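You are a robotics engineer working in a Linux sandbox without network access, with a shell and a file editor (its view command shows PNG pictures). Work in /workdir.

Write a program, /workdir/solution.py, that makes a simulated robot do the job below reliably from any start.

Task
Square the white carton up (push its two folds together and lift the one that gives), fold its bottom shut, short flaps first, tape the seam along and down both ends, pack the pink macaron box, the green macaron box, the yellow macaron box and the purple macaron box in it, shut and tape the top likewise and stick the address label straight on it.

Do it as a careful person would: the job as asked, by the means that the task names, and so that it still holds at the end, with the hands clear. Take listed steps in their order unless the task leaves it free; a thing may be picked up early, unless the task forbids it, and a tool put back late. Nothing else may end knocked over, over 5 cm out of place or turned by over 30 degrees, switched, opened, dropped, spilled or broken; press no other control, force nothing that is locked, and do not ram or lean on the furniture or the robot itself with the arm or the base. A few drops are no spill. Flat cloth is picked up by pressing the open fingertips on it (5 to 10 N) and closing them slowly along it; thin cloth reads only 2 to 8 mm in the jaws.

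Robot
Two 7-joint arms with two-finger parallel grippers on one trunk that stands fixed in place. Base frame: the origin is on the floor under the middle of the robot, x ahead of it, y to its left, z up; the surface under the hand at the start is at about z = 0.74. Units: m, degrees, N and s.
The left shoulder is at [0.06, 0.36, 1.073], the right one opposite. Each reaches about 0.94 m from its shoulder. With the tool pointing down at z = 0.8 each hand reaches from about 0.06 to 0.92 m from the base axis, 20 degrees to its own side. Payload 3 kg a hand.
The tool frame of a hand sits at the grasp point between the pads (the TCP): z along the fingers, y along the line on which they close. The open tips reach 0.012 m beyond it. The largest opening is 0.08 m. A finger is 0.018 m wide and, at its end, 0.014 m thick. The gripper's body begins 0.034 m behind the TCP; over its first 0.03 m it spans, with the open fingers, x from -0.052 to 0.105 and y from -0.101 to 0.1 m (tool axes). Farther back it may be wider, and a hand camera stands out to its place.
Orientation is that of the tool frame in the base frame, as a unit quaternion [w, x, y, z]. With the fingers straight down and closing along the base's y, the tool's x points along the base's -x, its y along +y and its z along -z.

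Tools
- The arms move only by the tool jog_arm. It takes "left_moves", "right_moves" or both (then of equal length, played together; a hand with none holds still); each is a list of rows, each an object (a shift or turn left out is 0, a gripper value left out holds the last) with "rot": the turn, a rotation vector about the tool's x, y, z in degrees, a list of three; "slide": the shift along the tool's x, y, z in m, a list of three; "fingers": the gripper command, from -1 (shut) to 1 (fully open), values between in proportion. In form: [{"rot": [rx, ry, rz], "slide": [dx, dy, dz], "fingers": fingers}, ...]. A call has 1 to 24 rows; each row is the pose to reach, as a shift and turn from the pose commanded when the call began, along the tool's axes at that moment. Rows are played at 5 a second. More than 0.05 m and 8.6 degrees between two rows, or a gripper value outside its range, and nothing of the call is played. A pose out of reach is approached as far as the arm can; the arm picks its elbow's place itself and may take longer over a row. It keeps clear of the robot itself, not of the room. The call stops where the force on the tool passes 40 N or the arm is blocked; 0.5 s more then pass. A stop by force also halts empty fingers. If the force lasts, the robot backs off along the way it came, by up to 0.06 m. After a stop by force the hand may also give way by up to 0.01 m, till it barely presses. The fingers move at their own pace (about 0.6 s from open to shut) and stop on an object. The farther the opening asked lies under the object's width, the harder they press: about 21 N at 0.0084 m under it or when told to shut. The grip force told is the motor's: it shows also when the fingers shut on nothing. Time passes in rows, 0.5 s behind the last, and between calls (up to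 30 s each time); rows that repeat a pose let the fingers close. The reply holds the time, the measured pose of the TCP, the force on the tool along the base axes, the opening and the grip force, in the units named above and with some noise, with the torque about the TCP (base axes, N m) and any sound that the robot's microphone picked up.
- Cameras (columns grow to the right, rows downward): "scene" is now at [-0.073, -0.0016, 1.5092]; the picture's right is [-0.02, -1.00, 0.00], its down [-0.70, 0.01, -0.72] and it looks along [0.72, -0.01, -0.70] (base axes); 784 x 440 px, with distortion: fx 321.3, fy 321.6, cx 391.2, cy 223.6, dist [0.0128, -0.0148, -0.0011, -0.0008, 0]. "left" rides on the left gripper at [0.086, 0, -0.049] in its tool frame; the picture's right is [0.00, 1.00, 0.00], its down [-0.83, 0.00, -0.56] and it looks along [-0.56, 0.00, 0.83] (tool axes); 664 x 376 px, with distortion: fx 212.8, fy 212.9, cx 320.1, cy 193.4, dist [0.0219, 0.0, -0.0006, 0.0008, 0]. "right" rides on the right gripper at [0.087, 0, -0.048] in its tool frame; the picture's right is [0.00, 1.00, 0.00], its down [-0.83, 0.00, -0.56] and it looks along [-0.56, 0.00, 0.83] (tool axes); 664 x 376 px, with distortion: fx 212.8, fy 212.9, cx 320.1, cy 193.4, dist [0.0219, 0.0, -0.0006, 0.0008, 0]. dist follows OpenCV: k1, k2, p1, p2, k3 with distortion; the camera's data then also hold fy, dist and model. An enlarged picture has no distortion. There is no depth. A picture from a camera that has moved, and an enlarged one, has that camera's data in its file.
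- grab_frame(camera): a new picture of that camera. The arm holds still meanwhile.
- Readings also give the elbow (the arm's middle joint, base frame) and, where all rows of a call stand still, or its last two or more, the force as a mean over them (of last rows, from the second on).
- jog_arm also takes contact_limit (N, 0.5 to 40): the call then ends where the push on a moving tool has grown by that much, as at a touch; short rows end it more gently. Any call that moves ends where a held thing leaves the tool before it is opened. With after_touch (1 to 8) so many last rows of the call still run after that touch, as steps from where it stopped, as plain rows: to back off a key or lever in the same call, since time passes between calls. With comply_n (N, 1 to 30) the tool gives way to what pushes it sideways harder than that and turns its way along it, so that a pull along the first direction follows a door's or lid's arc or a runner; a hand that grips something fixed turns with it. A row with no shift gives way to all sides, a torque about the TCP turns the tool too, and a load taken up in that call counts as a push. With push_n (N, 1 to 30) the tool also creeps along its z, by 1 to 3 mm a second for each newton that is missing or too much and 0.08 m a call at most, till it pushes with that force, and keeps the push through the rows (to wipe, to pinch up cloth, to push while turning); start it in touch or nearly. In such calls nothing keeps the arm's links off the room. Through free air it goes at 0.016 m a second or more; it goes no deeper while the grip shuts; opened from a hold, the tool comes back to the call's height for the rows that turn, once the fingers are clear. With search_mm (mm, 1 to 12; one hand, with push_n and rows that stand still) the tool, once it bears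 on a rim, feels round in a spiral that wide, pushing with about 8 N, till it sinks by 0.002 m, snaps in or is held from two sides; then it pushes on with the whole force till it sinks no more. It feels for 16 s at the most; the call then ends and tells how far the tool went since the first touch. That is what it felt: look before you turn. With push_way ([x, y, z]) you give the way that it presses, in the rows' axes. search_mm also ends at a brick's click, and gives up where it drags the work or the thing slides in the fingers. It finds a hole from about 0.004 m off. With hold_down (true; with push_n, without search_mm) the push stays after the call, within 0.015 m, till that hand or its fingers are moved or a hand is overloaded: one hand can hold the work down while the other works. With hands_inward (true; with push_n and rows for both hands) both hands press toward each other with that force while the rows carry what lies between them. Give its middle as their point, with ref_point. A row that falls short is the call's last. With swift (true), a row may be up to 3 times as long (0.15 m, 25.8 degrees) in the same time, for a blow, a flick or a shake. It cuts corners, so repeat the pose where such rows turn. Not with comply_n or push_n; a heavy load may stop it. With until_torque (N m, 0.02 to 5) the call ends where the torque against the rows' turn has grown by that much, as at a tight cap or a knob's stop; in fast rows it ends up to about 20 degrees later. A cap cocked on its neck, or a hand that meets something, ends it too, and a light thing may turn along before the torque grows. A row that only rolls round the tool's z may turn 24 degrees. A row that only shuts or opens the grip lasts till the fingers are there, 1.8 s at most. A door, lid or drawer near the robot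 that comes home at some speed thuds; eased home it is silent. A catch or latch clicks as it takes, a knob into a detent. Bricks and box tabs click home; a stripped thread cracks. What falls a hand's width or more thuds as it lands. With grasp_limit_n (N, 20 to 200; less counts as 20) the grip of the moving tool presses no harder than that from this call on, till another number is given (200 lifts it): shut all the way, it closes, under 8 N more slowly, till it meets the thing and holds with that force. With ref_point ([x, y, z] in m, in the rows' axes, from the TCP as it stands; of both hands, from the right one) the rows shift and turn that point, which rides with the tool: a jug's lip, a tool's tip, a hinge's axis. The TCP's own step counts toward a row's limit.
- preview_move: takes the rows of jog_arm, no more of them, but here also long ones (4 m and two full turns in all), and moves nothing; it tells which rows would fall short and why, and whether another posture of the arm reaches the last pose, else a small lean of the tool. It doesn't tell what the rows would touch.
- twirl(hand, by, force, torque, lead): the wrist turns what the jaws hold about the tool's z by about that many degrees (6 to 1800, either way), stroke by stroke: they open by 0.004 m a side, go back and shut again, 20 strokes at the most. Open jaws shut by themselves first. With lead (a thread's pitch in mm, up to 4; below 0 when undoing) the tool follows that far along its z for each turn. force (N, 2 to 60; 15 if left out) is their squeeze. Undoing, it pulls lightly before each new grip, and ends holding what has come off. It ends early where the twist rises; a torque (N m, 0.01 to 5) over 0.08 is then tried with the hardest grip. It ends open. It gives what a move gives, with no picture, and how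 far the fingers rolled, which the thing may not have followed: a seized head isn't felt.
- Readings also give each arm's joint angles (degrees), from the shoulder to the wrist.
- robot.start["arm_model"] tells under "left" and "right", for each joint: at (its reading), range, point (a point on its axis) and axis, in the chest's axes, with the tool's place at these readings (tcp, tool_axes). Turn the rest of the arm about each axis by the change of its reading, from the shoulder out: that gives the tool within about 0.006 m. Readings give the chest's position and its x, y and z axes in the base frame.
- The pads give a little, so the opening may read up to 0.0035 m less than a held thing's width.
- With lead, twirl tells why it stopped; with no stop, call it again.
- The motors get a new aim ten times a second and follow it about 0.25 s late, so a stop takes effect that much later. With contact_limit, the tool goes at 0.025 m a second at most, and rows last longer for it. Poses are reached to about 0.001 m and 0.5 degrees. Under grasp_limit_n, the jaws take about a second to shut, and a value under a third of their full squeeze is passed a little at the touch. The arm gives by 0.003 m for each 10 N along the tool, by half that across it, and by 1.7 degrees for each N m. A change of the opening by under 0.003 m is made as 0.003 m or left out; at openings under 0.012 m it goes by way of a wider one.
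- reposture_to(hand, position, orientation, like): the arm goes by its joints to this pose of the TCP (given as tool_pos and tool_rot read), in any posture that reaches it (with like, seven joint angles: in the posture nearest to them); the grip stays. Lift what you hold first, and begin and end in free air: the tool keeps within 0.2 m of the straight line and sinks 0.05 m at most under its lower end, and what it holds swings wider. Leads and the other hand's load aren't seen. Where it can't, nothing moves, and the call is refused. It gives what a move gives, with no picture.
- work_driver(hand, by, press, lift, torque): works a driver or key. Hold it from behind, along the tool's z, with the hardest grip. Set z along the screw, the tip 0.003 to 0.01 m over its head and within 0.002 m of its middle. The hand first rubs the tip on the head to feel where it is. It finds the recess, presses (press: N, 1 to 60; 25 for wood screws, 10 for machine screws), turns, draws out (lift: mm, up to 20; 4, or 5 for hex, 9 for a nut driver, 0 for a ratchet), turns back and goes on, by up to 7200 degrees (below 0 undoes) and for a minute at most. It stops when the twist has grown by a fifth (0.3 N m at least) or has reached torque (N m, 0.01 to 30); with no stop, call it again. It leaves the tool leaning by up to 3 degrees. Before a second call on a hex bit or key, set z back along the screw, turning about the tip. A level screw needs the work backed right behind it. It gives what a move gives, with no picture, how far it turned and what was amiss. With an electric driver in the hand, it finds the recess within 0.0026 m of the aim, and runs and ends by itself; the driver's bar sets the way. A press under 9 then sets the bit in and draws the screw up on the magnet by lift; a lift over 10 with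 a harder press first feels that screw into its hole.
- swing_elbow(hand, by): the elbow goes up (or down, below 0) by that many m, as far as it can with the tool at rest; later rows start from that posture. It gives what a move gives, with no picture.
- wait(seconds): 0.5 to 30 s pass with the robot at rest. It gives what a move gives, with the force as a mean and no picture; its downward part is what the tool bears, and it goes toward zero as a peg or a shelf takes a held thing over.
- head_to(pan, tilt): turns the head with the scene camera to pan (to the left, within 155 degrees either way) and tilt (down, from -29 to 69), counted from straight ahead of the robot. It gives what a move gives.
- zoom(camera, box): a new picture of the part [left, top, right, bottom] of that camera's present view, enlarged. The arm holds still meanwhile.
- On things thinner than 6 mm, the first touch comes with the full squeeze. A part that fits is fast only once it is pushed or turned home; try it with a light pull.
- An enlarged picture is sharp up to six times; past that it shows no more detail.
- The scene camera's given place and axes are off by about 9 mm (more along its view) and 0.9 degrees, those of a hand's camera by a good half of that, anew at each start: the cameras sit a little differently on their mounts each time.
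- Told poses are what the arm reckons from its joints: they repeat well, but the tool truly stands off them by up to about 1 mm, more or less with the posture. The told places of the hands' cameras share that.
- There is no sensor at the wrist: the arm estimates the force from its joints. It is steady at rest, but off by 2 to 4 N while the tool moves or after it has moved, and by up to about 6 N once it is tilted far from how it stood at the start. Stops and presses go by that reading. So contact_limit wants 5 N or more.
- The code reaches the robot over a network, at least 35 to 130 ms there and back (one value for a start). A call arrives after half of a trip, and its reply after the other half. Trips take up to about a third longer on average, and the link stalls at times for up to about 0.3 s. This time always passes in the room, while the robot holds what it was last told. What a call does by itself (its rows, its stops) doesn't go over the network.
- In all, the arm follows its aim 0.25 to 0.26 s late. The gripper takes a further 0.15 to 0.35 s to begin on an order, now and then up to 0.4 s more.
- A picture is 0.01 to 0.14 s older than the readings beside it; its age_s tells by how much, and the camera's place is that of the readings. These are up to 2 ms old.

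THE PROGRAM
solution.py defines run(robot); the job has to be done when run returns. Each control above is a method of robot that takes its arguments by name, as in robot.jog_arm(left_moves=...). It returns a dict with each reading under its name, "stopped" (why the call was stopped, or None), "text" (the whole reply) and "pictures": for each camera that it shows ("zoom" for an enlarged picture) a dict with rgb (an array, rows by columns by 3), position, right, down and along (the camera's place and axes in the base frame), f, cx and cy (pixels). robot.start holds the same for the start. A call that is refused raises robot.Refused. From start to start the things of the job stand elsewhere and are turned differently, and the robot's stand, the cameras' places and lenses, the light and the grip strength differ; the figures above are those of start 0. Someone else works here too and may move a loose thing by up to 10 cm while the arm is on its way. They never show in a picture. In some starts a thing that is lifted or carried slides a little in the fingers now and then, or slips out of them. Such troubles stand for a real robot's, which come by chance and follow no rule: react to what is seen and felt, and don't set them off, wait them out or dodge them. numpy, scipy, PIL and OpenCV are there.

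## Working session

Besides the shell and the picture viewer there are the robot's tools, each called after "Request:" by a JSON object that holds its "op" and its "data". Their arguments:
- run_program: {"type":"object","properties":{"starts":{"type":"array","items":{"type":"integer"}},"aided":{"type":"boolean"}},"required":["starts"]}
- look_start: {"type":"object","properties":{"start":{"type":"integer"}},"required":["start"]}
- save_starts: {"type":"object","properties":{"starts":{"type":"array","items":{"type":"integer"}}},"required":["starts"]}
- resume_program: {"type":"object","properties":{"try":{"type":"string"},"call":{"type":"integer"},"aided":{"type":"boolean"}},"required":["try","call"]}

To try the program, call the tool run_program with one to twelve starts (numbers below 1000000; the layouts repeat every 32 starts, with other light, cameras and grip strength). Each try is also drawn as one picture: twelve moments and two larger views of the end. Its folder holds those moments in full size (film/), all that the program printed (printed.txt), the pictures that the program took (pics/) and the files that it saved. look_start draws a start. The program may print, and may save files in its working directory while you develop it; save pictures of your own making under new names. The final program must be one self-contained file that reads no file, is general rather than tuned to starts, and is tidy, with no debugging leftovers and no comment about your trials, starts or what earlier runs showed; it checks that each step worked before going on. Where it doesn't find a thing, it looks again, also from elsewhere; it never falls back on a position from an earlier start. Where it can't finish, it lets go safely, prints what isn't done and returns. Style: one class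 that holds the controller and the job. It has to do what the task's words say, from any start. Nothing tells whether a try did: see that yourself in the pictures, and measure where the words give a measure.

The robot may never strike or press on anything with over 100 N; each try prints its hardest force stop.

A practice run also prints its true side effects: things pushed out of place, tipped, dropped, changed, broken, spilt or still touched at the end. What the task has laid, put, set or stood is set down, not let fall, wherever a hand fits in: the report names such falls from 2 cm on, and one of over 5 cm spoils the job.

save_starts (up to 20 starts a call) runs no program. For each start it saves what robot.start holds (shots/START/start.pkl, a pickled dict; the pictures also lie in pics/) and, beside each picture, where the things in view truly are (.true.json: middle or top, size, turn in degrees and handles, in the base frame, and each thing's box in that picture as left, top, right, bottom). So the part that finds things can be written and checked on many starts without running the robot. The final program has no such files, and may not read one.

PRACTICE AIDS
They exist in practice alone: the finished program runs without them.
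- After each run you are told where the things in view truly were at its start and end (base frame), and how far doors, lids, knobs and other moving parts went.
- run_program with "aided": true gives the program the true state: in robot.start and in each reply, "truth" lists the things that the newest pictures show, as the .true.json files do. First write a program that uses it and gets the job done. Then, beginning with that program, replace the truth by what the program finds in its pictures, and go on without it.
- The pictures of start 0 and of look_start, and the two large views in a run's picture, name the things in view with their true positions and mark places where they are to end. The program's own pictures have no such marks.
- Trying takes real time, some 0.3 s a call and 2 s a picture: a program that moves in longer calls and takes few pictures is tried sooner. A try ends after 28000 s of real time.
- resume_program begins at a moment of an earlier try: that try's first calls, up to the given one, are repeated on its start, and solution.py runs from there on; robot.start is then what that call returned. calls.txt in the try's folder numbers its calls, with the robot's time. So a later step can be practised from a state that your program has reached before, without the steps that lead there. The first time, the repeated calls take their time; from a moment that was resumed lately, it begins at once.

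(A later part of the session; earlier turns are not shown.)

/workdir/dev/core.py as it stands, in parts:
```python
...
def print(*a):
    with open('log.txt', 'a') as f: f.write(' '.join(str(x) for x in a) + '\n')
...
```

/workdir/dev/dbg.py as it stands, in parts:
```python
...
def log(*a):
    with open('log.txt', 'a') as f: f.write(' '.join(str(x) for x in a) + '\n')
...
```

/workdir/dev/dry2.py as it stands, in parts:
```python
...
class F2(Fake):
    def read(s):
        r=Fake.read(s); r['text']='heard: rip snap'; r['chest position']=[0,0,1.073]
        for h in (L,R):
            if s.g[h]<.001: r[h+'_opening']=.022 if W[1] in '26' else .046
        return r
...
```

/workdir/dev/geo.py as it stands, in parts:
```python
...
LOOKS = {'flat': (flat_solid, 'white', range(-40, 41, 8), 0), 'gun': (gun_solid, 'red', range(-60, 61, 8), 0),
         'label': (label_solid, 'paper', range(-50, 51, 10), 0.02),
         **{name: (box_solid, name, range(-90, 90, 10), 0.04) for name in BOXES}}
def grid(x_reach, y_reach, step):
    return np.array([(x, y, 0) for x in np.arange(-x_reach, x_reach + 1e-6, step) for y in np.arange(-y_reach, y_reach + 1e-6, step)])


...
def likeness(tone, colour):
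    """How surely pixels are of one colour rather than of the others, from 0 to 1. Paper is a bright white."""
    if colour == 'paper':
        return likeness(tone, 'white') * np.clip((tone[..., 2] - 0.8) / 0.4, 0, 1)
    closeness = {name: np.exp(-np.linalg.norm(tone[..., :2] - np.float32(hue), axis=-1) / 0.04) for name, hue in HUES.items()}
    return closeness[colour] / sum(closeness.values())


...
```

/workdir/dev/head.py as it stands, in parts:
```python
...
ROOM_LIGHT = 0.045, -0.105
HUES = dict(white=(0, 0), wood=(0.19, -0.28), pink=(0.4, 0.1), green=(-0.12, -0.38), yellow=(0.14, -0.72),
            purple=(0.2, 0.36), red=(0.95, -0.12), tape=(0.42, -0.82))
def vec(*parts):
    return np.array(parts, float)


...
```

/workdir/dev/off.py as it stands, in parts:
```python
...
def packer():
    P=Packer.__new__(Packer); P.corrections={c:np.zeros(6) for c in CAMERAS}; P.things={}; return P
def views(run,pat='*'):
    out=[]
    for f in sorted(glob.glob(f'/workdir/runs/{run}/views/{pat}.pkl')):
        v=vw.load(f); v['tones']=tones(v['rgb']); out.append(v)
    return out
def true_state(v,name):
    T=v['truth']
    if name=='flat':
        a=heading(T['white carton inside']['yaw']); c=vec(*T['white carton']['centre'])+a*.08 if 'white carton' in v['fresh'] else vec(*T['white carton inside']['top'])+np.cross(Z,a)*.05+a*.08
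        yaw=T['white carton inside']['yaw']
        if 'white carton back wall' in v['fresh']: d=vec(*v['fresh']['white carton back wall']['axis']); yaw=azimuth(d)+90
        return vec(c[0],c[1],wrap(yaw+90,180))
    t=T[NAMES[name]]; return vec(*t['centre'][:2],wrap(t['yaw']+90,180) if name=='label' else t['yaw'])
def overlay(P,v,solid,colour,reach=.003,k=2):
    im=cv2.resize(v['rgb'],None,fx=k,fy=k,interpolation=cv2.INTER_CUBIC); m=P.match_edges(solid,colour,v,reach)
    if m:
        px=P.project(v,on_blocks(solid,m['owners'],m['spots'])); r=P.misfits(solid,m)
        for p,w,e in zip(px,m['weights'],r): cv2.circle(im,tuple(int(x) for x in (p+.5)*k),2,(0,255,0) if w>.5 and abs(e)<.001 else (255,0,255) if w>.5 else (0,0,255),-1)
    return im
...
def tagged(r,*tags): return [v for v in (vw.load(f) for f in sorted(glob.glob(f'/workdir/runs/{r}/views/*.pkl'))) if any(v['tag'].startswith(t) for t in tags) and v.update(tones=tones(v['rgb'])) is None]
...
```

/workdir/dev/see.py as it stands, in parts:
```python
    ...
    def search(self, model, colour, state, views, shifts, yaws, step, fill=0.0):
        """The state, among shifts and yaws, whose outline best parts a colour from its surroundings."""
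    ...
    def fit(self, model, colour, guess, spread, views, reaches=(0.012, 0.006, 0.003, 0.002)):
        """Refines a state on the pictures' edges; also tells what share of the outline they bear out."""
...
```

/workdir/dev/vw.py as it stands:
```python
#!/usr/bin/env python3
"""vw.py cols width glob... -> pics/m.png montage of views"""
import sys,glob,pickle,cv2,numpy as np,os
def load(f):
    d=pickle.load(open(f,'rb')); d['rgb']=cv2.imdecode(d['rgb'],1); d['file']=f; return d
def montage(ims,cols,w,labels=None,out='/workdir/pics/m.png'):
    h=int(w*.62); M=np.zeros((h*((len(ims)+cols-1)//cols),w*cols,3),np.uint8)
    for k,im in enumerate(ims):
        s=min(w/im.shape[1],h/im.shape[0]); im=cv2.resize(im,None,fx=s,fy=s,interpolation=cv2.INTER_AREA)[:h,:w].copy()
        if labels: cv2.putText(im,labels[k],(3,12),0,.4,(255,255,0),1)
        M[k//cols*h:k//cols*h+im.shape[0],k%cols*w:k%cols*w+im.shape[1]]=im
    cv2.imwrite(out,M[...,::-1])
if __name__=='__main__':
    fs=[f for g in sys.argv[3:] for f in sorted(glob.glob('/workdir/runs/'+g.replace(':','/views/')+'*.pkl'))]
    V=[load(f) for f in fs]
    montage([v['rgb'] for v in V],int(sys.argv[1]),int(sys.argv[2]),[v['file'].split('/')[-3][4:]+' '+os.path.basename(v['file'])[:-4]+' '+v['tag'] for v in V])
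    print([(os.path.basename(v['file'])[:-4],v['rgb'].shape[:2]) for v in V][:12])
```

```bash
cd /workdir/runs; grep -n "lower_into\|release\|share" 041_start19/log.txt | sed -n 3,60p | sed 's/|.*in\[/in[/; s/STOP.*now l/STOP/; s/<<lambda>:1386//' | cut -c1-150; cd ../dev; ls ../runs/041_start19/views | sed -n '60,110p' | tr '\n' ' '
```

```text
154:  share tape 0.964
155:  share tape 0.992
191:#215 t390 lower_into_carton:1368 L[631 213 1011] F[0 0 -2] o46 pink[2 1 23] t0 in[586 -84 748] y-14 lbf90 ltf-56 lw88 rw88
192:#216 t393 lower_into_carton:1373 L[651 -107 1011] F[-1 1 -1] o46 pink[2 1 23] t25 in[586 -84 748] y-14 ltf-56 lw88 rbf90 rw88
194:#218 t394 lower_into_carton:1375 L[651 -107 951] F[0 0 0] o46 pink[2 1 23] t25 in[586 -84 748] y-14 ltf-56 lw88 rbf90 rw88
195:#219 t401 lower_into_carton:1376 L[657 -109 801] F[-1 0 0] o46 pink[2 1 23] t25 in[586 -84 748] y-14 lbf90 lw88 rbf90 rw88
196:#220 t403 release:709<lower_into_carton:1381 L[657 -109 801] F[0 0 1] o56 pink[0 1 31] t14 in[586 -84 748] y-14 lbf90 lw88 rbf90 rw88
197:#221 t404 release:711<lower_into_carton:1381 L[646 -112 822] F[0 0 0] o56 in[586 -84 748] y-14 lbf90 lw88 rbf90 rw88
200:  share pink 0.163
208:#233 t420 lower_into_carton:1368 L[601 339 1010] F[0 1 -2] o46 green[4 0 22] t0 in[586 -84 748] y-14 ltf-56 lw88 rw88
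209:#234 t423 lower_into_carton:1373 L[531 -78 1010] F[-2 0 0] o46 green[3 0 22] t25 in[586 -84 748] y-14 lbf90 ltf-56 lw88 rw88
211:#236 t426 lower_into_carton:1375 L[530 -80 951] F[-1 0 -2] o46 green[3 0 22] t25 in[586 -84 748] y-14 lbf90 ltf-56 lw88 rtf-56
212:#237 t432 lower_into_carton:1376 L[525 -78 800] F[-1 0 0] o46 green[3 0 22] t25 in[586 -84 748] y-14 lbf90 ltf-56 lw88 rbf90
213:#238 t434 release:709<lower_into_carton:1381 L[525 -78 800] F[0 1 1] o56 green[2 2 34] t0 in[586 -84 748] y-14 lbf90 ltf-56 lw88 rbf90
214:#239 t435 release:711<lower_into_carton:1381 L[534 -87 822] F[-2 0 -1] o56 green[2 1 59] t0 in[586 -84 748] y-14 lbf90 ltf-56 lw88 rbf90
217:  share green 0.075
225:#251 t453 lower_into_carton:1368 R[602 -525 1009] F[1 2 2] o46 yellow[1 0 22] t0 in[586 -84 748] y-14 ltf-56
226:#252 t455 lower_into_carton:1373 R[611 -82 1009] F[3 2 2] o46 yellow[1 0 22] t19 in[586 -84 748] y-14 ltf-56 lw88 rbf90 rw88
228:#254 t457 lower_into_carton:1375 R[613 -84 944] F[1 1 1] o46 yellow[1 0 21] t20 in[586 -84 748] y-14 ltf-56 lw88 rbf90 rtf-56 rw88
229:#255 t464 lower_into_carton:1376 R[618 -86 798] F[2 2 2] o46 STOP yellow[1 0 22] t20 in[587 -81 748] y-14 lbf90 rbf90 rtf-55 rw88
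230:#256 t465 release:709<lower_into_carton:1381 R[618 -86 798] F[2 2 3] o56 yellow[-1 1 31] t7 in[587 -81 748] y-14 lbf90 rbf90 rtf-55 rw88
231:#257 t466 release:711<lower_into_carton:1381 R[613 -75 820] F[1 1 1] o56 yellow[-4 -3 56] t0 in[588 -79 748] y-14 lbf90 lw88 rbf90 rw88
234:  share yellow 0.086
242:#269 t483 lower_into_carton:1368 R[758 -558 1011] F[0 1 -1] o46 purple[1 1 24] t0 in[588 -79 748] y-14 ltf-56
243:#270 t486 lower_into_carton:1373 R[572 -67 1009] F[2 2 0] o46 purple[0 0 24] t16 in[588 -79 748] y-14 lbf90 ltf-56 lw88 rw88
245:#272 t488 lower_into_carton:1375 R[572 -67 950] F[2 1 4] o46 purple[0 0 25] t16 in[588 -79 748] y-14 lbf90 ltf-56 lw88 rtf-55 rw88
246:#273 t493 lower_into_carton:1376 R[573 -68 831] F[2 1 4] o46 STOP purple[1 1 25] t17 in[588 -79 748] y-14 lbf90 ltf-56 lw88 rbf90
247:#274 t496 lower_into_carton:1371 R[539 -279 1130] F[1 3 2] o46 purple[0 0 24] t16 in[588 -79 748] y-14 ltf-56 lw88 rtf-55 rw88
249:#278 t501 lower_into_carton:1373 R[571 -66 1008] F[1 1 0] o46 purple[0 1 24] t16 in[588 -79 748] y-14 lbf90 ltf-56 lw88 rtf-55 rw88
251:#280 t503 lower_into_carton:1375 R[571 -66 948] F[3 1 -1] o46 purple[0 0 24] t16 in[588 -79 748] y-14 lbf90 ltf-56 lw88 rtf-55 rw88
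252:#281 t509 lower_into_carton:1376 R[572 -68 831] F[2 3 2] o46 STOP purple[0 0 24] t16 in[588 -79 748] y-14 lbf90 ltf-56 lw88 rbf90
253:#282 t512 lower_into_carton:1371 R[540 -279 1131] F[1 2 2] o46 purple[1 0 24] t16 in[588 -79 748] y-14 ltf-56 lw88 rtf-55 rw88
255:#286 t517 lower_into_carton:1373 R[572 -68 1010] F[2 2 -1] o46 purple[0 0 24] t16 in[588 -79 748] y-14 lbf90 ltf-56 lw88 rtf-55 rw88
257:#288 t519 lower_into_carton:1375 R[572 -67 949] F[2 0 0] o46 purple[1 0 25] t16 in[588 -79 748] y-14 lbf90 ltf-56 lw88 rtf-55 rw88
258:#289 t525 lower_into_carton:1376 R[573 -68 831] F[2 1 3] o46 STOP purple[0 0 24] t16 in[588 -79 748] y-14 lbf90 ltf-56 lw88 rbf90
259:#290 t526 release:709<lower_into_carton:1381 R[573 -68 831] F[2 2 2] o56 purple[0 -2 27] t23 in[588 -79 748] y-14 lbf90 ltf-56 lw88 rbf90
260:#291 t528 release:711<lower_into_carton:1381 R[580 -64 853] F[2 1 1] o56 in[588 -79 748] y-14 lbf90 ltf-56 lw88 rbf90
264:  share purple 0.185
364:#398 t728 release:709<put_down:726 R[686 -369 774] F[1 1 1] o50 T[-0. 0.1 -0.1] g0 gun[1 1 1] t0 in[590   0 748] y-12 lbf90 ltf90 lw88 rbf90 rw88
365:#399 t731 release:711<put_down:726 R[698 -369 821] F[0 2 0] o50 in[590   0 748] y-12 lbf90 ltf90 lw88 rbf90 rw88
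370:  share tape 0.979
371:  share tape 0.997
235_left.pkl 241_scene.pkl 242_left.pkl 243_right.pkl 245_right.pkl 249_right.pkl 253_right.pkl 259_scene.pkl 260_left.pkl 261_right.pkl 263_right.pkl 267_right.pkl 271_right.pkl 275_scene.pkl 276_left.pkl 277_right.pkl 279_right.pkl 283_scene.pkl 284_left.pkl 285_right.pkl 287_right.pkl 294_scene.pkl 295_left.pkl 296_right.pkl 309_scene.pkl 310_left.pkl 311_right.pkl 325_scene.pkl 326_left.pkl 327_right.pkl 331_right.pkl 335_right.pkl 341_right.pkl 343_right.pkl 359_right.pkl 378_right.pkl 395_right.pkl 403_scene.pkl 404_left.pkl 405_right.pkl 406_scene.pkl 408_scene.pkl 409_right.pkl 415_scene.pkl 416_right.pkl 418_scene.pkl 419_right.pkl 436_scene.pkl 437_left.pkl 438_right.pkl 
```

```bash
cd /workdir/runs; sed -n '/=== stage 2/,/=== stage 3/p' 041_start21/log.txt | sed 's/|.*//; s/STOP.*now l/STOP/; s/l F\[[-0-9 ]*\]//' | cut -c1-170 | head -75; grep "held\|yellow" 041_start21/log.txt | grep -v "^#" | tr '\n' ';' | cut -c1-2500
```

```text
=== stage 2 after call 95 t=176 wall=378
#96 t181 hold_seam:1024<tape_seam:1156 L[467 33 1001] F[-3 -1 2] o50 
#97 t183 hold_seam:1026<tape_seam:1156 L[468 32 949] F[0 -2 10] o49 
#98 t187 take_gun:994<tape_seam:1157  R[632 -198 882] F[-1 0 0] o60 
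  sight gun ['right'] True 0.99 moved [-1  0] err [ 1 -2] -1
#100 t188 take_gun:997<tape_seam:1157  R[631 -198 817] F[0 1 0] o60 
#101 t190 take_gun:998<tape_seam:1157  R[632 -199 772] F[0 1 0] o60 
#102 t192 take_hold:654<take_gun:998  R[631 -199 772] F[1 1 0] o22 
  held [2.6 2.6] 0.88
#104 t195 lift_gun:1013<use_gun:1130  R[645 -218 828] F[0 1 -5] o22 T[-0.4 0.5 -0.2] g31 gun[0 1 0] t30 
#105 t198 lift_gun:1014<use_gun:1130  R[646 -233 998] F[0 2 -4] o22 T[-0.1 0.3 -0.4] g31 gun[0 1 0] t45 
#106 t203 use_gun:1131<unless_dropped:694  R[685 -171 1170] F[0 1 -3] o22 T[-0.1 0. -0.7] g31 gun[0 1 -1] t90 
#107 t204 take_posture:369<use_gun:1132 reposture_to  R[686 -171 1170] F[0 3 -2] o22 T[-0.1 0.1 -0.8] g31 gun[0 0 0] t90 
#108 t207 use_gun:1133<unless_dropped:694  R[744 -30 1151] F[-1 0 -2] o22 T[-0.3 0.1 -0.7] g31 gun[0 0 0] t90 
  held [-2.1 -3.3] 0.32
#110 t209 use_gun:1136<unless_dropped:694  R[548 -110 1190] F[0 1 -2] o22 T[-0. 0.2 -0.7] g31 gun[0 1 0] t90 
#111 t214 put_down:716<use_gun:1137  R[624 -189 1040] F[1 2 -5] o22 T[-0.2 0.4 0.1] g31 gun[1 1 1] t12 
#112 t218 put_down:716<use_gun:1137  R[631 -197 863] F[0 2 -4] o22 T[-0.3 0.3 0.1] g31 gun[0 1 1] t3 
  held [2.  4.7] 0.82
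#114 t220 put_down:719<use_gun:1137  R[631 -197 807] F[-1 1 -4] o22 T[-0.2 0.1 0.1] g30 gun[0 1 0] t1 
#115 t222 put_down:722<use_gun:1137  R[631 -197 772] F[0 0 0] o22 T[-0.1 0.3 0. ] g31 gun[1 0 0] t0 
#116 t223 release:709<put_down:726  R[631 -197 771] F[-1 2 0] o50 T[-0.2 -0.1 0.1] g0 gun[0 1 -2] t0 
#117 t225 release:711<put_down:726  R[641 -197 820] F[-1 1 -2] o50 
#118 t229 park:361<tape_seam:1159 L[540 280 1130] F[0 -2 -1] o80 R[540 -280 1130] F[1 1 -1] o80 
  carton True 0.45 [-3 90 85 88 92] moved [-1  1] 0 err [1 1] -0.4
  share tape 0.000
  sight gun ['scene'] True 0.96 moved [0 0] err [ 0 -2] -0
#123 t235 hold_seam:1024<tape_seam:1156 L[467 34 1000] F[-1 -3 1] o50 
#124 t237 hold_seam:1026<tape_seam:1156 L[468 33 948] F[0 -2 10] o49 
#125 t240 take_gun:994<tape_seam:1157  R[631 -196 883] F[0 1 0] o60 
  sight gun ['right'] True 0.99 moved [0 0] err [ 1 -2] -0
#127 t242 take_gun:997<tape_seam:1157  R[631 -196 819] F[0 0 0] o60 
#128 t243 take_gun:998<tape_seam:1157  R[631 -196 774] F[-1 1 -1] o60 
#129 t244 take_hold:654<take_gun:998  R[631 -196 774] F[-2 1 3] o22 
  held [2.7 1.3] 0.87
#131 t248 lift_gun:1013<use_gun:1130  R[644 -217 829] F[-2 2 -6] o22 T[-0.2 0.3 -0.3] g31 gun[0 0 1] t30 
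#132 t251 lift_gun:1014<use_gun:1130  R[646 -233 998] F[0 3 -6] o22 T[-0. 0.4 -0.2] g31 gun[-1 1 0] t46 
#133 t256 use_gun:1131<unless_dropped:694  R[685 -171 1171] F[0 1 -2] o22 T[-0.2 0.1 -0.8] g31 gun[0 0 1] t90 
#134 t258 take_posture:369<use_gun:1132 reposture_to  R[685 -171 1170] F[0 1 -3] o22 T[0. 0.2 -0.8] g31 gun[-1 0 1] t90 
#135 t260 use_gun:1133<unless_dropped:694  R[743 -29 1151] F[-1 0 -2] o22 T[-0.2 0.1 -0.7] g32 gun[-1 1 1] t90 
  held [ 1.7 -0.8] 0.28
#137 t262 use_gun:1136<unless_dropped:694  R[547 -110 1189] F[0 1 -3] o22 T[0. 0.2 -0.6] g31 gun[0 0 1] t90 
#138 t267 put_down:716<use_gun:1137  R[624 -189 1039] F[0 1 -4] o22 T[-0.2 0.4 0. ] g31 gun[-1 1 1] t9 
#139 t271 put_down:716<use_gun:1137  R[632 -197 863] F[0 1 -5] o22 T[-0.2 0.3 0.2] g31 gun[-1 1 1] t0 
  held [3.7 2.1] 0.89
#141 t273 put_down:719<use_gun:1137  R[633 -197 808] F[-1 1 -4] o22 T[-0.2 0.2 0.1] g31 gun[0 1 0] t0 
#142 t275 put_down:722<use_gun:1137  R[633 -197 774] F[-1 1 2] o22 T[-0.1 0.2 0.2] g30 gun[0 1 1] t0 
#143 t277 release:709<put_down:726  R[633 -197 774] F[-1 1 -1] o50 T[-0.1 0. 0.1] g0 gun[-1 1 1] t0 
#144 t278 release:711<put_down:726  R[644 -197 820] F[0 1 -2] o50 
#145 t283 park:361<tape_seam:1159 L[540 280 1130] F[-2 0 -1] o80 R[540 -280 1129] F[0 1 -1] o80 
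  carton True 0.44 [-3 90 88 87 92] moved [-1  1] 0 err [0 0] -0.5
  share tape 0.000
  sight gun ['scene'] True 0.95 moved [2 0] err [ 0 -2] -0
#150 t288 hold_seam:1024<tape_seam:1156 L[466 34 1000] F[-1 0 1] o50 
#151 t290 hold_seam:1026<tape_seam:1156 L[467 34 948] F[-1 -1 11] o49 
#152 t294 take_gun:994<tape_seam:1157  R[634 -196 883] F[0 0 0] o60 
  sight gun ['right'] True 0.99 moved [0 0] err [ 0 -2] -0
#154 t295 take_gun:997<tape_seam:1157  R[634 -197 818] F[0 1 -1] o60 
#155 t297 take_gun:998<tape_seam:1157  R[634 -197 773] F[-1 1 0] o60 
#156 t298 take_hold:654<take_gun:998  R[634 -197 773] F[-2 1 -2] o22 
  held [3.2 3. ] 0.90
#158 t302 lift_gun:1013<use_gun:1130  R[646 -218 828] F[0 2 -4] o22 T[-0.2 0.4 -0. ] g31 gun[0 1 1] t30 
#159 t305 lift_gun:1014<use_gun:1130  R[649 -233 998] F[-1 2 -5] o22 T[-0.1 0.4 -0.4] g31 gun[1 1 0] t46 
#160 t310 use_gun:1131<unless_dropped:694  R[683 -170 1170] F[-2 1 -3] o22 T[-0.1 0. -0.9] g31 gun[0 0 0] t90 
#161 t312 take_posture:369<use_gun:1132 reposture_to  R[683 -170 1170] F[-1 1 -2] o22 T[-0.2 0.1 -0.8] g31 gun[0 1 0] t90 
#162 t314 use_gun:1133<unless_dropped:694  R[742 -30 1150] F[0 0 -2] o22 T[-0.3 -0. -0.7] g31 gun[0 1 1] t90 
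  held [ 1.1 -0.2] 0.36
#164 t316 use_gun:1136<unless_dropped:694  R[546 -110 1188] F[0 1 -2] o22 T[-0.1 0.2 -0.7] g31 gun[1 1 1] t90 
#165 t321 put_down:716<use_gun:1137  R[623 -189 1039] F[-1 2 -6] o22 T[-0.2 0.3 0.1] g31 gun[1 1 0] t9 
#166 t325 put_down:716<use_gun:1137  R[633 -198 862] F[-1 1 -4] o22 T[-0.3 0.2 0.2] g31 gun[0 1 0] t0 
  held [3.2 2.7] 0.88
#168 t327 put_down:719<use_gun:1137  R[633 -199 809] F[-1 1 -4] o22 T[-0.3 0.1 0.1] g32 gun[0 0 0] t0 
#169 t329 put_down:722<use_gun:1137  R[633 -198 773] F[-1 1 -3] o22 T[-0.1 0.1 0.2] g31 gun[0 1 0] t0 STOP 
#170 t331 release:709<put_down:726  R[633 -198 773] F[0 1 0] o50 T[-0. 0. 0.1] g0 gun[0 1 0] t0 
#171 t332 release:711<put_down:726  R[645 -198 822] F[0 0 -1] o50 
  scan gun [ 0.666 -0.179] 3 err [ 2 -2] -1 | label [0.698 0.448] 0 err [3 0] 0 | pink [0.57  0.377] -6 err [2 1] -1 | green [0.547 0.476] 22 err [3 1] 0 | yellow [ 0.543 -0.4  ] 65 err [-1 -1] 1 | purple [ 0.889 -0.345] -13 err [ 0 -3] 0 edge 0.4460000000000001 0.8460000000000001 -0.5379999999999997;  held [2.6 2.6] 0.88;  held [-2.1 -3.3] 0.32;  held [2.  4.7] 0.82;  held [2.7 1.3] 0.87;  held [ 1.7 -0.8] 0.28;  held [3.7 2.1] 0.89;  held [3.2 3. ] 0.90;  held [ 1.1 -0.2] 0.36;  held [3.2 2.7] 0.88;  held [3.5 2.3] 0.90;  held [2.4 0.2] 0.35;  held [ 2.8 -2.1] 0.68;  held [3.5 5.4] 0.27;  held [-1.6 -0.2] 0.42;  held [9.2 6.5] 0.43;  held [3.4 4.3] 0.90;  held [0.9 0. ] 0.98;  held [2.  0.5] 0.94;  held [1.6 0.5] 1.00;  held [0.9 0.9] 0.84;  sight yellow ['right'] False 0.26 moved [0 0] err [-1 -1] 1;  scan yellow [ 0.543 -0.4  ] 65 err [-1 -1] 1 edge 0.4460000000000001 0.8460000000000001 -0.5379999999999997;  share yellow 0.001;  sight yellow ['scene'] True 1.00 moved [-1  0] err [-2 -1] 0;  sight yellow ['right'] False 0.26 moved [0 0] err [-2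 -1] 0;  scan yellow [ 0.542 -0.4  ] 64 err [-2 -1] 0 edge 0.4460000000000001 0.8460000000000001 -0.5379999999999997;  share yellow 0.000;  sight yellow ['scene'] True 1.00 moved [0 0] err [-2 -1] -0;  sight yellow ['right'] False 0.26 moved [0 0] err [-2 -1] -0;  scan yellow [ 0.543 -0.4  ] 65 err [-1 -1] 1 edge 0.4460000000000001 0.8460000000000001 -0.5379999999999997;  share yellow 0.000;  sight yellow ['scene'] True 1.00 moved [-1  0] err [-2 -1] 0;  sight yellow ['right'] True 0.82 moved [2 1] err [0 0] -0;  held [ 0.7 -0.1] 0.74;  held [ 0.4 -0.3] 0.93;  share yellow 0.072;  held [3.3 0.2] 0.75;  held [ 3.7 -0.5] 0.78;  held [1.9 0.8] 0.86;  held [ 1.1 -1.3] 0.36;  held [3.5 1.9] 0.91;  held [0.8 1.1] 0.89;  held [-2.1 -4.8] 0.23;  held [1.5 1.3] 0.82;  held [2.2 1.8] 0.85;  held [3.2 1.6] 0.35;  held [3.2 2.1] 0.93;  held [1.6 2.1] 0.93;  held [2.  1.9] 0.25;  held [-0.5 -3.1] 0.66;  held [3.5 3.7] 0.75;  held [3.2 3.4] 0.68;  held [-3.  0.] 0.31;  held [0.3 5.8] 0.25;  held [3.7 6.9] 0.90;
```

```bash
cd /workdir/dev; cat > t36.py <<'EOF'
exec(open('off.py').read())
V=[v for v in tagged('041_start21','sight yellow','held red') if v['camera']=='right']
print([(v['n'],v['tag']) for v in V])
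EOF
python3 t36.py; ./vw.py 3 560 041_start19:29[456]* 041_start21:103_* 041_start21:109_* 041_start21:136_*
```

```text
[(103, 'held red'), (109, 'held red'), (113, 'held red'), (130, 'held red'), (136, 'held red'), (140, 'held red'), (157, 'held red'), (163, 'held red'), (167, 'held red'), (185, 'held red'), (191, 'held red'), (193, 'held red'), (209, 'held red'), (228, 'held red'), (243, 'held red'), (267, 'held red'), (342, 'sight yellow'), (356, 'sight yellow'), (376, 'sight yellow'), (390, 'sight yellow'), (464, 'held red'), (470, 'held red'), (474, 'held red'), (494, 'held red'), (500, 'held red'), (504, 'held red'), (521, 'held red'), (527, 'held red'), (531, 'held red'), (551, 'held red'), (557, 'held red'), (559, 'held red'), (574, 'held red'), (589, 'held red'), (605, 'held red'), (624, 'held red'), (645, 'held red')]
[('294_scene', (443, 784)), ('295_left', (377, 664)), ('296_right', (377, 664)), ('103_right', (377, 664)), ('109_right', (377, 664)), ('136_right', (377, 664))]
```

View /workdir/pics/m.png

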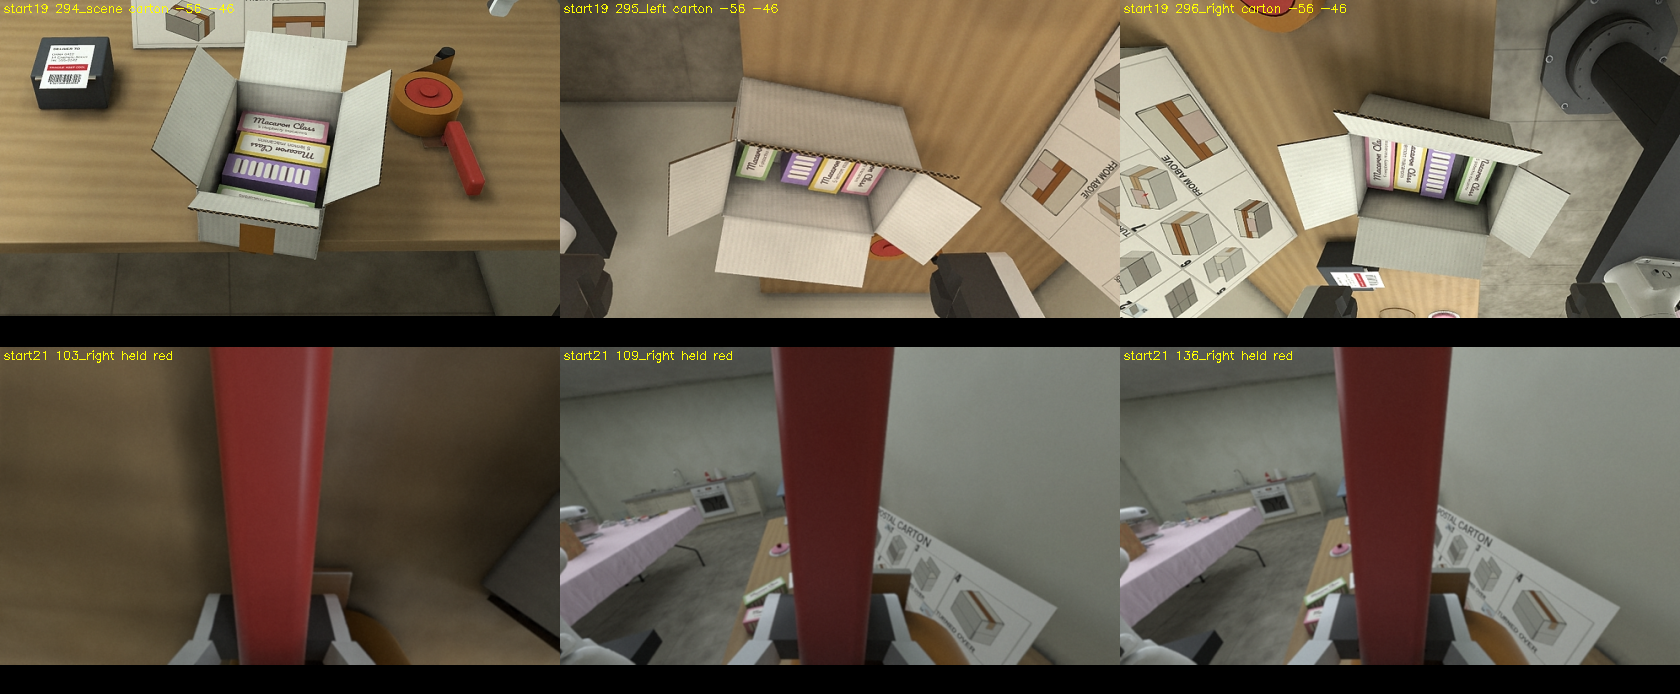

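```bash
cd /workdir/dev; cat > t36.py <<'EOF'
exec(open('off.py').read())
def raw(rgb):
    smooth = cv2.GaussianBlur(rgb.astype(np.float32), (0, 0), 0.6) + 6
    return np.log(smooth[..., ::2] / smooth[..., 1:2]) - np.float32(ROOM_LIGHT), smooth.mean(axis=2)
for r in ('041_start21','041_start19','041_start22','041_start18'):
  for v in views(r,'*_right'):
    if v['n']>400 or (r[-2:]!='21' and not v['tag'].startswith('held red')): continue
    h,b=raw(v['rgb']); wood=np.linalg.norm(h-HUES['wood'],axis=2)<.12
    print(r,v['n'],v['tag'],'wood %.2f'%wood.mean(),np.median(h[wood],axis=0)-HUES['wood'] if wood.any() else '', 'b%.0f'%np.median(b), ('handle',h[100:300,320:340].mean(axis=(0,1)),int(b[100:300,320:340].mean())) if 'held red' in v['tag'] else '')
EOF
python3 t36.py | cut -c1-150; ./vw.py 3 560 041_start21:342_* 041_start21:356_* 041_start21:390_*
```

```text
041_start21 7 sight flat wood 0.04 [-0.08  0.04] b120 
041_start21 10 sight flat wood 0.08 [-0.08  0.07] b89 
041_start21 13 sight flat wood 0.14 [-0.08  0.07] b100 
041_start21 16 sight flat wood 0.11 [-0.08  0.06] b89 
041_start21 25 scan wood 0.08 [-0.09  0.07] b101 
041_start21 30 sight flat wood 0.04 [-0.08  0.06] b99 
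041_start21 42 sight flat wood 0.10 [-0.07  0.07] b79 
041_start21 58 carton 0 0 wood 0.04 [-0.08  0.05] b82 
041_start21 79 carton 73 -13 wood 0.07 [-0.08  0.06] b82 
041_start21 95 carton 89 52 wood 0.06 [-0.08  0.05] b90 
041_start21 99 sight gun wood 0.35 [-0.08  0.06] b85 
041_start21 103 held red wood 0.54 [-0.08  0.06] b71 ('handle', array([0.86, 0.03], dtype=float32), 72)
041_start21 109 held red wood 0.01 [0.02 0.03] b109 ('handle', array([0.77, 0.03], dtype=float32), 48)
041_start21 113 held red wood 0.35 [-0.08  0.05] b79 ('handle', array([0.89, 0.03], dtype=float32), 76)
041_start21 121 carton 90 90 wood 0.06 [-0.08  0.06] b90 
041_start21 126 sight gun wood 0.36 [-0.08  0.06] b82 
041_start21 130 held red wood 0.52 [-0.08  0.06] b78 ('handle', array([0.85, 0.04], dtype=float32), 81)
041_start21 136 held red wood 0.01 [0.02 0.03] b119 ('handle', array([0.76, 0.03], dtype=float32), 53)
041_start21 140 held red wood 0.36 [-0.08  0.05] b74 ('handle', array([0.88, 0.03], dtype=float32), 73)
041_start21 148 carton 90 90 wood 0.06 [-0.08  0.06] b88 
041_start21 153 sight gun wood 0.36 [-0.08  0.05] b80 
041_start21 157 held red wood 0.50 [-0.08  0.06] b83 ('handle', array([0.84, 0.03], dtype=float32), 86)
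041_start21 163 held red wood 0.01 [0.02 0.01] b125 ('handle', array([0.76, 0.02], dtype=float32), 54)
041_start21 167 held red wood 0.35 [-0.08  0.05] b78 ('handle', array([0.88, 0.03], dtype=float32), 76)
041_start21 176 carton 90 90 wood 0.06 [-0.08  0.05] b90 
041_start21 181 sight gun wood 0.36 [-0.08  0.05] b76 
041_start21 185 held red wood 0.52 [-0.08  0.06] b73 ('handle', array([0.85, 0.04], dtype=float32), 76)
041_start21 191 held red wood 0.01 [0.02 0.02] b119 ('handle', array([0.76, 0.03], dtype=float32), 53)
041_start21 193 held red wood 0.04 [-0.09  0.04] b100 ('handle', array([ 0.79, -0.02], dtype=float32), 46)
041_start21 209 held red wood 0.01 [ 0.03 -0.02] b118 ('handle', array([0.77, 0.02], dtype=float32), 49)
041_start21 228 held red wood 0.02 [-0.04  0.03] b95 ('handle', array([0.72, 0.02], dtype=float32), 43)
041_start21 243 held red wood 0.02 [-0.06  0.03] b85 ('handle', array([0.73, 0.02], dtype=float32), 37)
041_start21 267 held red wood 0.37 [-0.08  0.05] b79 ('handle', array([0.88, 0.03], dtype=float32), 76)
041_start21 275 carton 90 90 wood 0.07 [-0.08  0.05] b83 
041_start21 287 carton 0 0 wood 0.07 [-0.07  0.04] b84 
041_start21 304 carton -56 -46 wood 0.08 [-0.07  0.04] b90 
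041_start21 322 carton -56 -46 wood 0.09 [-0.07  0.04] b86 
041_start21 340 carton -56 -46 wood 0.09 [-0.07  0.04] b90 
041_start21 342 sight yellow wood 0.22 [-0.09  0.06] b76 
041_start21 348 scan wood 0.08 [-0.09  0.06] b115 
041_start21 353 carton -56 -46 wood 0.09 [-0.07  0.04] b89 
041_start21 356 sight yellow wood 0.20 [-0.09  0.06] b80 
041_start21 362 scan wood 0.10 [-0.08  0.06] b103 
041_start21 368 scan wood 0.09 [-0.09  0.07] b90 
041_start21 373 carton -56 -46 wood 0.09 [-0.07  0.04] b90 
041_start21 376 sight yellow wood 0.21 [-0.09  0.06] b78 
041_start21 382 scan wood 0.09 [-0.08  0.06] b106 
041_start21 387 carton -56 -46 wood 0.09 [-0.07  0.04] b92 
041_start21 390 sight yellow wood 0.21 [-0.09  0.06] b78 
041_start21 394 held yellow wood 0.30 [-0.09  0.05] b78 
041_start21 398 held yellow wood 0.06 [-0.09  0.06] b103 
041_start19 102 held red wood 0.54 [-0.05  0.01] b92 ('handle', array([ 0.9 , -0.05], dtype=float32), 77)
041_start19 108 held red wood 0.02 [-0.07  0.03] b166 ('handle', array([ 0.76, -0.03], dtype=float32), 71)
041_start19 110 held red wood 0.03 [-0.05  0.05] b149 ('handle', array([ 0.76, -0.07], dtype=float32), 54)
041_start19 127 held red wood 0.02 [-0.06  0.03] b172 ('handle', array([ 0.76, -0.04], dtype=float32), 72)
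041_start19 146 held red wood 0.05 [-0.05  0.04] b129 ('handle', array([ 0.69, -0.04], dtype=float32), 51)
041_start19 168 held red wood 0.52 [-0.06  0.02] b120 ('handle', array([ 0.9 , -0.05], dtype=float32), 90)
041_start19 335 held red wood 0.59 [-0.06  0.01] b108 ('handle', array([ 0.89, -0.05], dtype=float32), 82)
041_start19 341 held red wood 0.03 [-0.07  0.03] b185 ('handle', array([ 0.74, -0.04], dtype=float32), 78)
041_start19 343 held red wood 0.03 [0.01 0.02] b156 ('handle', array([ 0.77, -0.07], dtype=float32), 59)
041_start19 359 held red wood 0.03 [-0.07  0.03] b171 ('handle', array([ 0.76, -0.04], dtype=float32), 71)
041_start19 378 held red wood 0.04 [-0.04  0.02] b129 ('handle', array([ 0.7 , -0.04], dtype=float32), 52)
041_start19 395 held red wood 0.62 [-0.06  0.01] b116 ('handle', array([ 0.9 , -0.05], dtype=float32), 93)
041_start22 105 held red wood 0.63 [-0.04  0.01] b76 ('handle', array([ 0.89, -0.04], dtype=float32), 75)
041_start22 111 held red wood 0.02 [-0.04  0.04] b136 ('handle', array([ 0.77, -0.04], dtype=float32), 55)
041_start22 113 held red wood 0.02 [-0.05  0.07] b123 ('handle', array([ 0.81, -0.1 ], dtype=float32), 43)
041_start22 128 held red wood 0.02 [-0.06  0.06] b125 ('handle', array([ 0.79, -0.05], dtype=float32), 50)
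041_start22 146 held red wood 0.07 [-0.05  0.04] b107 ('handle', array([ 0.74, -0.05], dtype=float32), 47)
041_start22 166 held red wood 0.52 [-0.05  0.01] b81 ('handle', array([ 0.93, -0.05], dtype=float32), 73)
041_start22 323 held red wood 0.64 [-0.04  0.  ] b81 ('handle', array([ 0.92, -0.05], dtype=float32), 74)
041_start22 329 held red wood 0.03 [-0.07  0.07] b120 ('handle', array([ 0.81, -0.05], dtype=float32), 49)
041_start22 331 held red wood 0.01 [0.01 0.03] b127 ('handle', array([ 0.81, -0.11], dtype=float32), 42)
041_start22 344 held red wood 0.03 [-0.07  0.07] b143 ('handle', array([ 0.78, -0.05], dtype=float32), 58)
041_start22 361 held red wood 0.05 [-0.06  0.04] b99 ('handle', array([ 0.74, -0.05], dtype=float32), 43)
041_start22 372 held red wood 0.03 [-0.04  0.03] b99 ('handle', array([ 0.75, -0.06], dtype=float32), 43)
041_start22 384 held red wood 0.03 [-0.04  0.02] b101 ('handle', array([ 0.74, -0.06], dtype=float32), 44)
041_start22 397 held red wood 0.03 [-0.04  0.02] b99 ('handle', array([ 0.74, -0.05], dtype=float32), 43)
041_start18 109 held red wood 0.64 [-0.03  0.02] b80 ('handle', array([ 0.91, -0.03], dtype=float32), 71)
041_start18 115 held red wood 0.02 [0.01 0.04] b110 ('handle', array([ 0.81, -0.03], dtype=float32), 46)
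041_start18 117 held red wood 0.05 [-0.05  0.05] b97 ('handle', array([ 0.83, -0.07], dtype=float32), 40)
041_start18 134 held red wood 0.01 [-0.    0.05] b123 ('handle', array([ 0.81, -0.03], dtype=float32), 51)
041_start18 152 held red wood 0.06 [-0.05  0.05] b98 ('handle', array([ 0.76, -0.03], dtype=float32), 41)
041_start18 173 held red wood 0.50 [-0.04  0.02] b84 ('handle', array([ 0.94, -0.03], dtype=float32), 74)
041_start18 323 held red wood 0.66 [-0.04  0.02] b74 ('handle', array([ 0.94, -0.04], dtype=float32), 63)
041_start18 329 held red wood 0.02 [-0.04  0.07] b111 ('handle', array([ 0.81, -0.03], dtype=float32), 47)
041_start18 331 held red wood 0.04 [-0.04  0.04] b106 ('handle', array([ 0.82, -0.06], dtype=float32), 43)
041_start18 346 held red wood 0.02 [-0.04  0.06] b121 ('handle', array([ 0.81, -0.03], dtype=float32), 49)
041_start18 365 held red wood 0.04 [-0.04  0.04] b86 ('handle', array([ 0.78, -0.03], dtype=float32), 35)
041_start18 384 held red wood 0.56 [-0.04  0.01] b75 ('handle', array([ 0.96, -0.04], dtype=float32), 62)
[('342_right', (377, 664)), ('356_right', (377, 664)), ('390_right', (377, 664))]
```

View /workdir/pics/m.png

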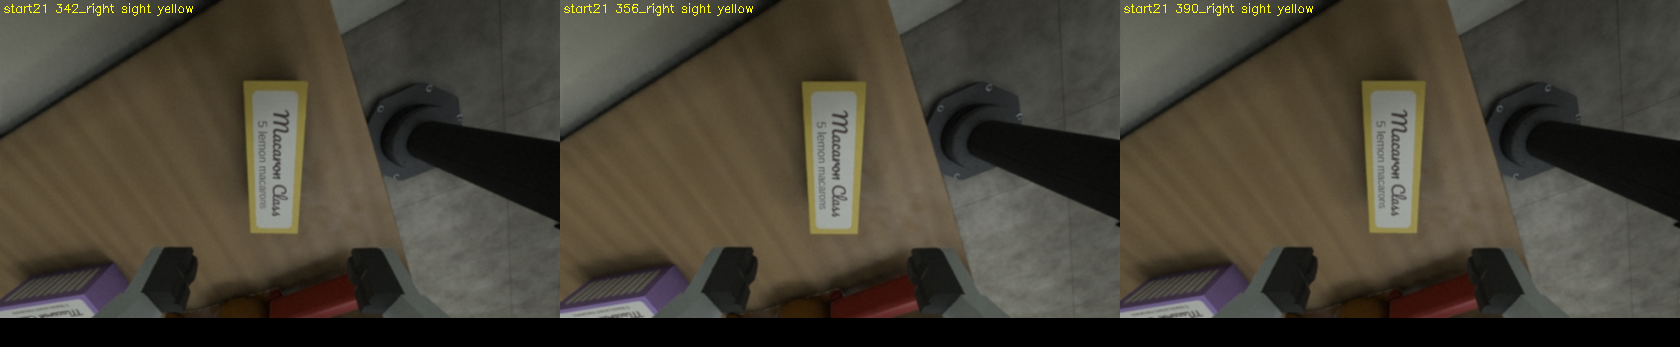

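```bash
cd /workdir/dev; cat > t37.py <<'EOF'
exec(open('off.py').read())
ims=[]
for n in ('342','390'):
    v,=views('041_start21',n+'_right'); P=packer(); P.corrections=v['corrections']; t=true_state(v,'yellow'); c=v['things']['yellow'][0]
    model, colour, yaws, fill = LOOKS['yellow']
    s1=P.search(model,colour,c,[v],grid(.12,.12,.01),yaws,.012,fill)
    s2=P.search(model,colour,s1,[v],grid(.02,.02,.004),s1[2]+np.arange(-9,10,3),.005,fill)
    s3,sh=P.fit(model,colour,s2,vec(.02,.02,10),[v],(.01,.006,.003,.002))
    print(t*[1000,1000,1],s1*[1000,1000,1],s2*[1000,1000,1],s3*[1000,1000,1],sh,P.fit(model,colour,t,vec(.02,.02,10),[v],(.003,.002))[1])
    L=likeness(v['tones'],'yellow'); ims+=[overlay(P,v,model(s3),colour,k=1),np.dstack([np.uint8(L*255)]*3)]
    print(v['tones'][150,290:372:3,:2].T)
cv2.imwrite('../pics/m.png',np.vstack([np.hstack(ims[:2]),np.hstack(ims[2:])])[...,::-1])
EOF
python3 t37.py | cut -c1-220
```

```text
[ 544. -399.   64.] [ 482.77 -430.06  -20.  ] [ 482.77 -422.06  -26.  ] [ 483.14 -420.94  -26.04] 0.2580645 0.82931316
[[ 0.14  0.13  0.12  0.08  0.03  0.02  0.02  0.02  0.02  0.01  0.01  0.01  0.02  0.02  0.02  0.03  0.04  0.02  0.02  0.01  0.03  0.1   0.11  0.12  0.15  0.16  0.16  0.16]
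 [-0.5  -0.58 -0.63 -0.32 -0.02 -0.   -0.   -0.    0.   -0.   -0.    0.01  0.    0.01  0.01  0.01  0.02  0.01  0.01  0.01 -0.05 -0.44 -0.6  -0.53 -0.36 -0.18 -0.2  -0.21]]
[ 544. -399.   64.] [ 541.93 -399.82   60.  ] [ 541.93 -399.82   63.  ] [ 543.61 -399.12   63.98] 0.82208556 0.8218759
[[ 0.12  0.13  0.1   0.03  0.02  0.03  0.03  0.02  0.02  0.02  0.02  0.01  0.02  0.02  0.03  0.04  0.04  0.02  0.01  0.01  0.08  0.12  0.11  0.13  0.16  0.17  0.17  0.17]
 [-0.56 -0.62 -0.54 -0.08 -0.01 -0.    0.    0.01 -0.    0.01  0.    0.    0.01  0.01  0.02  0.02  0.01  0.01  0.01 -0.01 -0.34 -0.58 -0.58 -0.44 -0.2  -0.19 -0.21 -0.19]]
```

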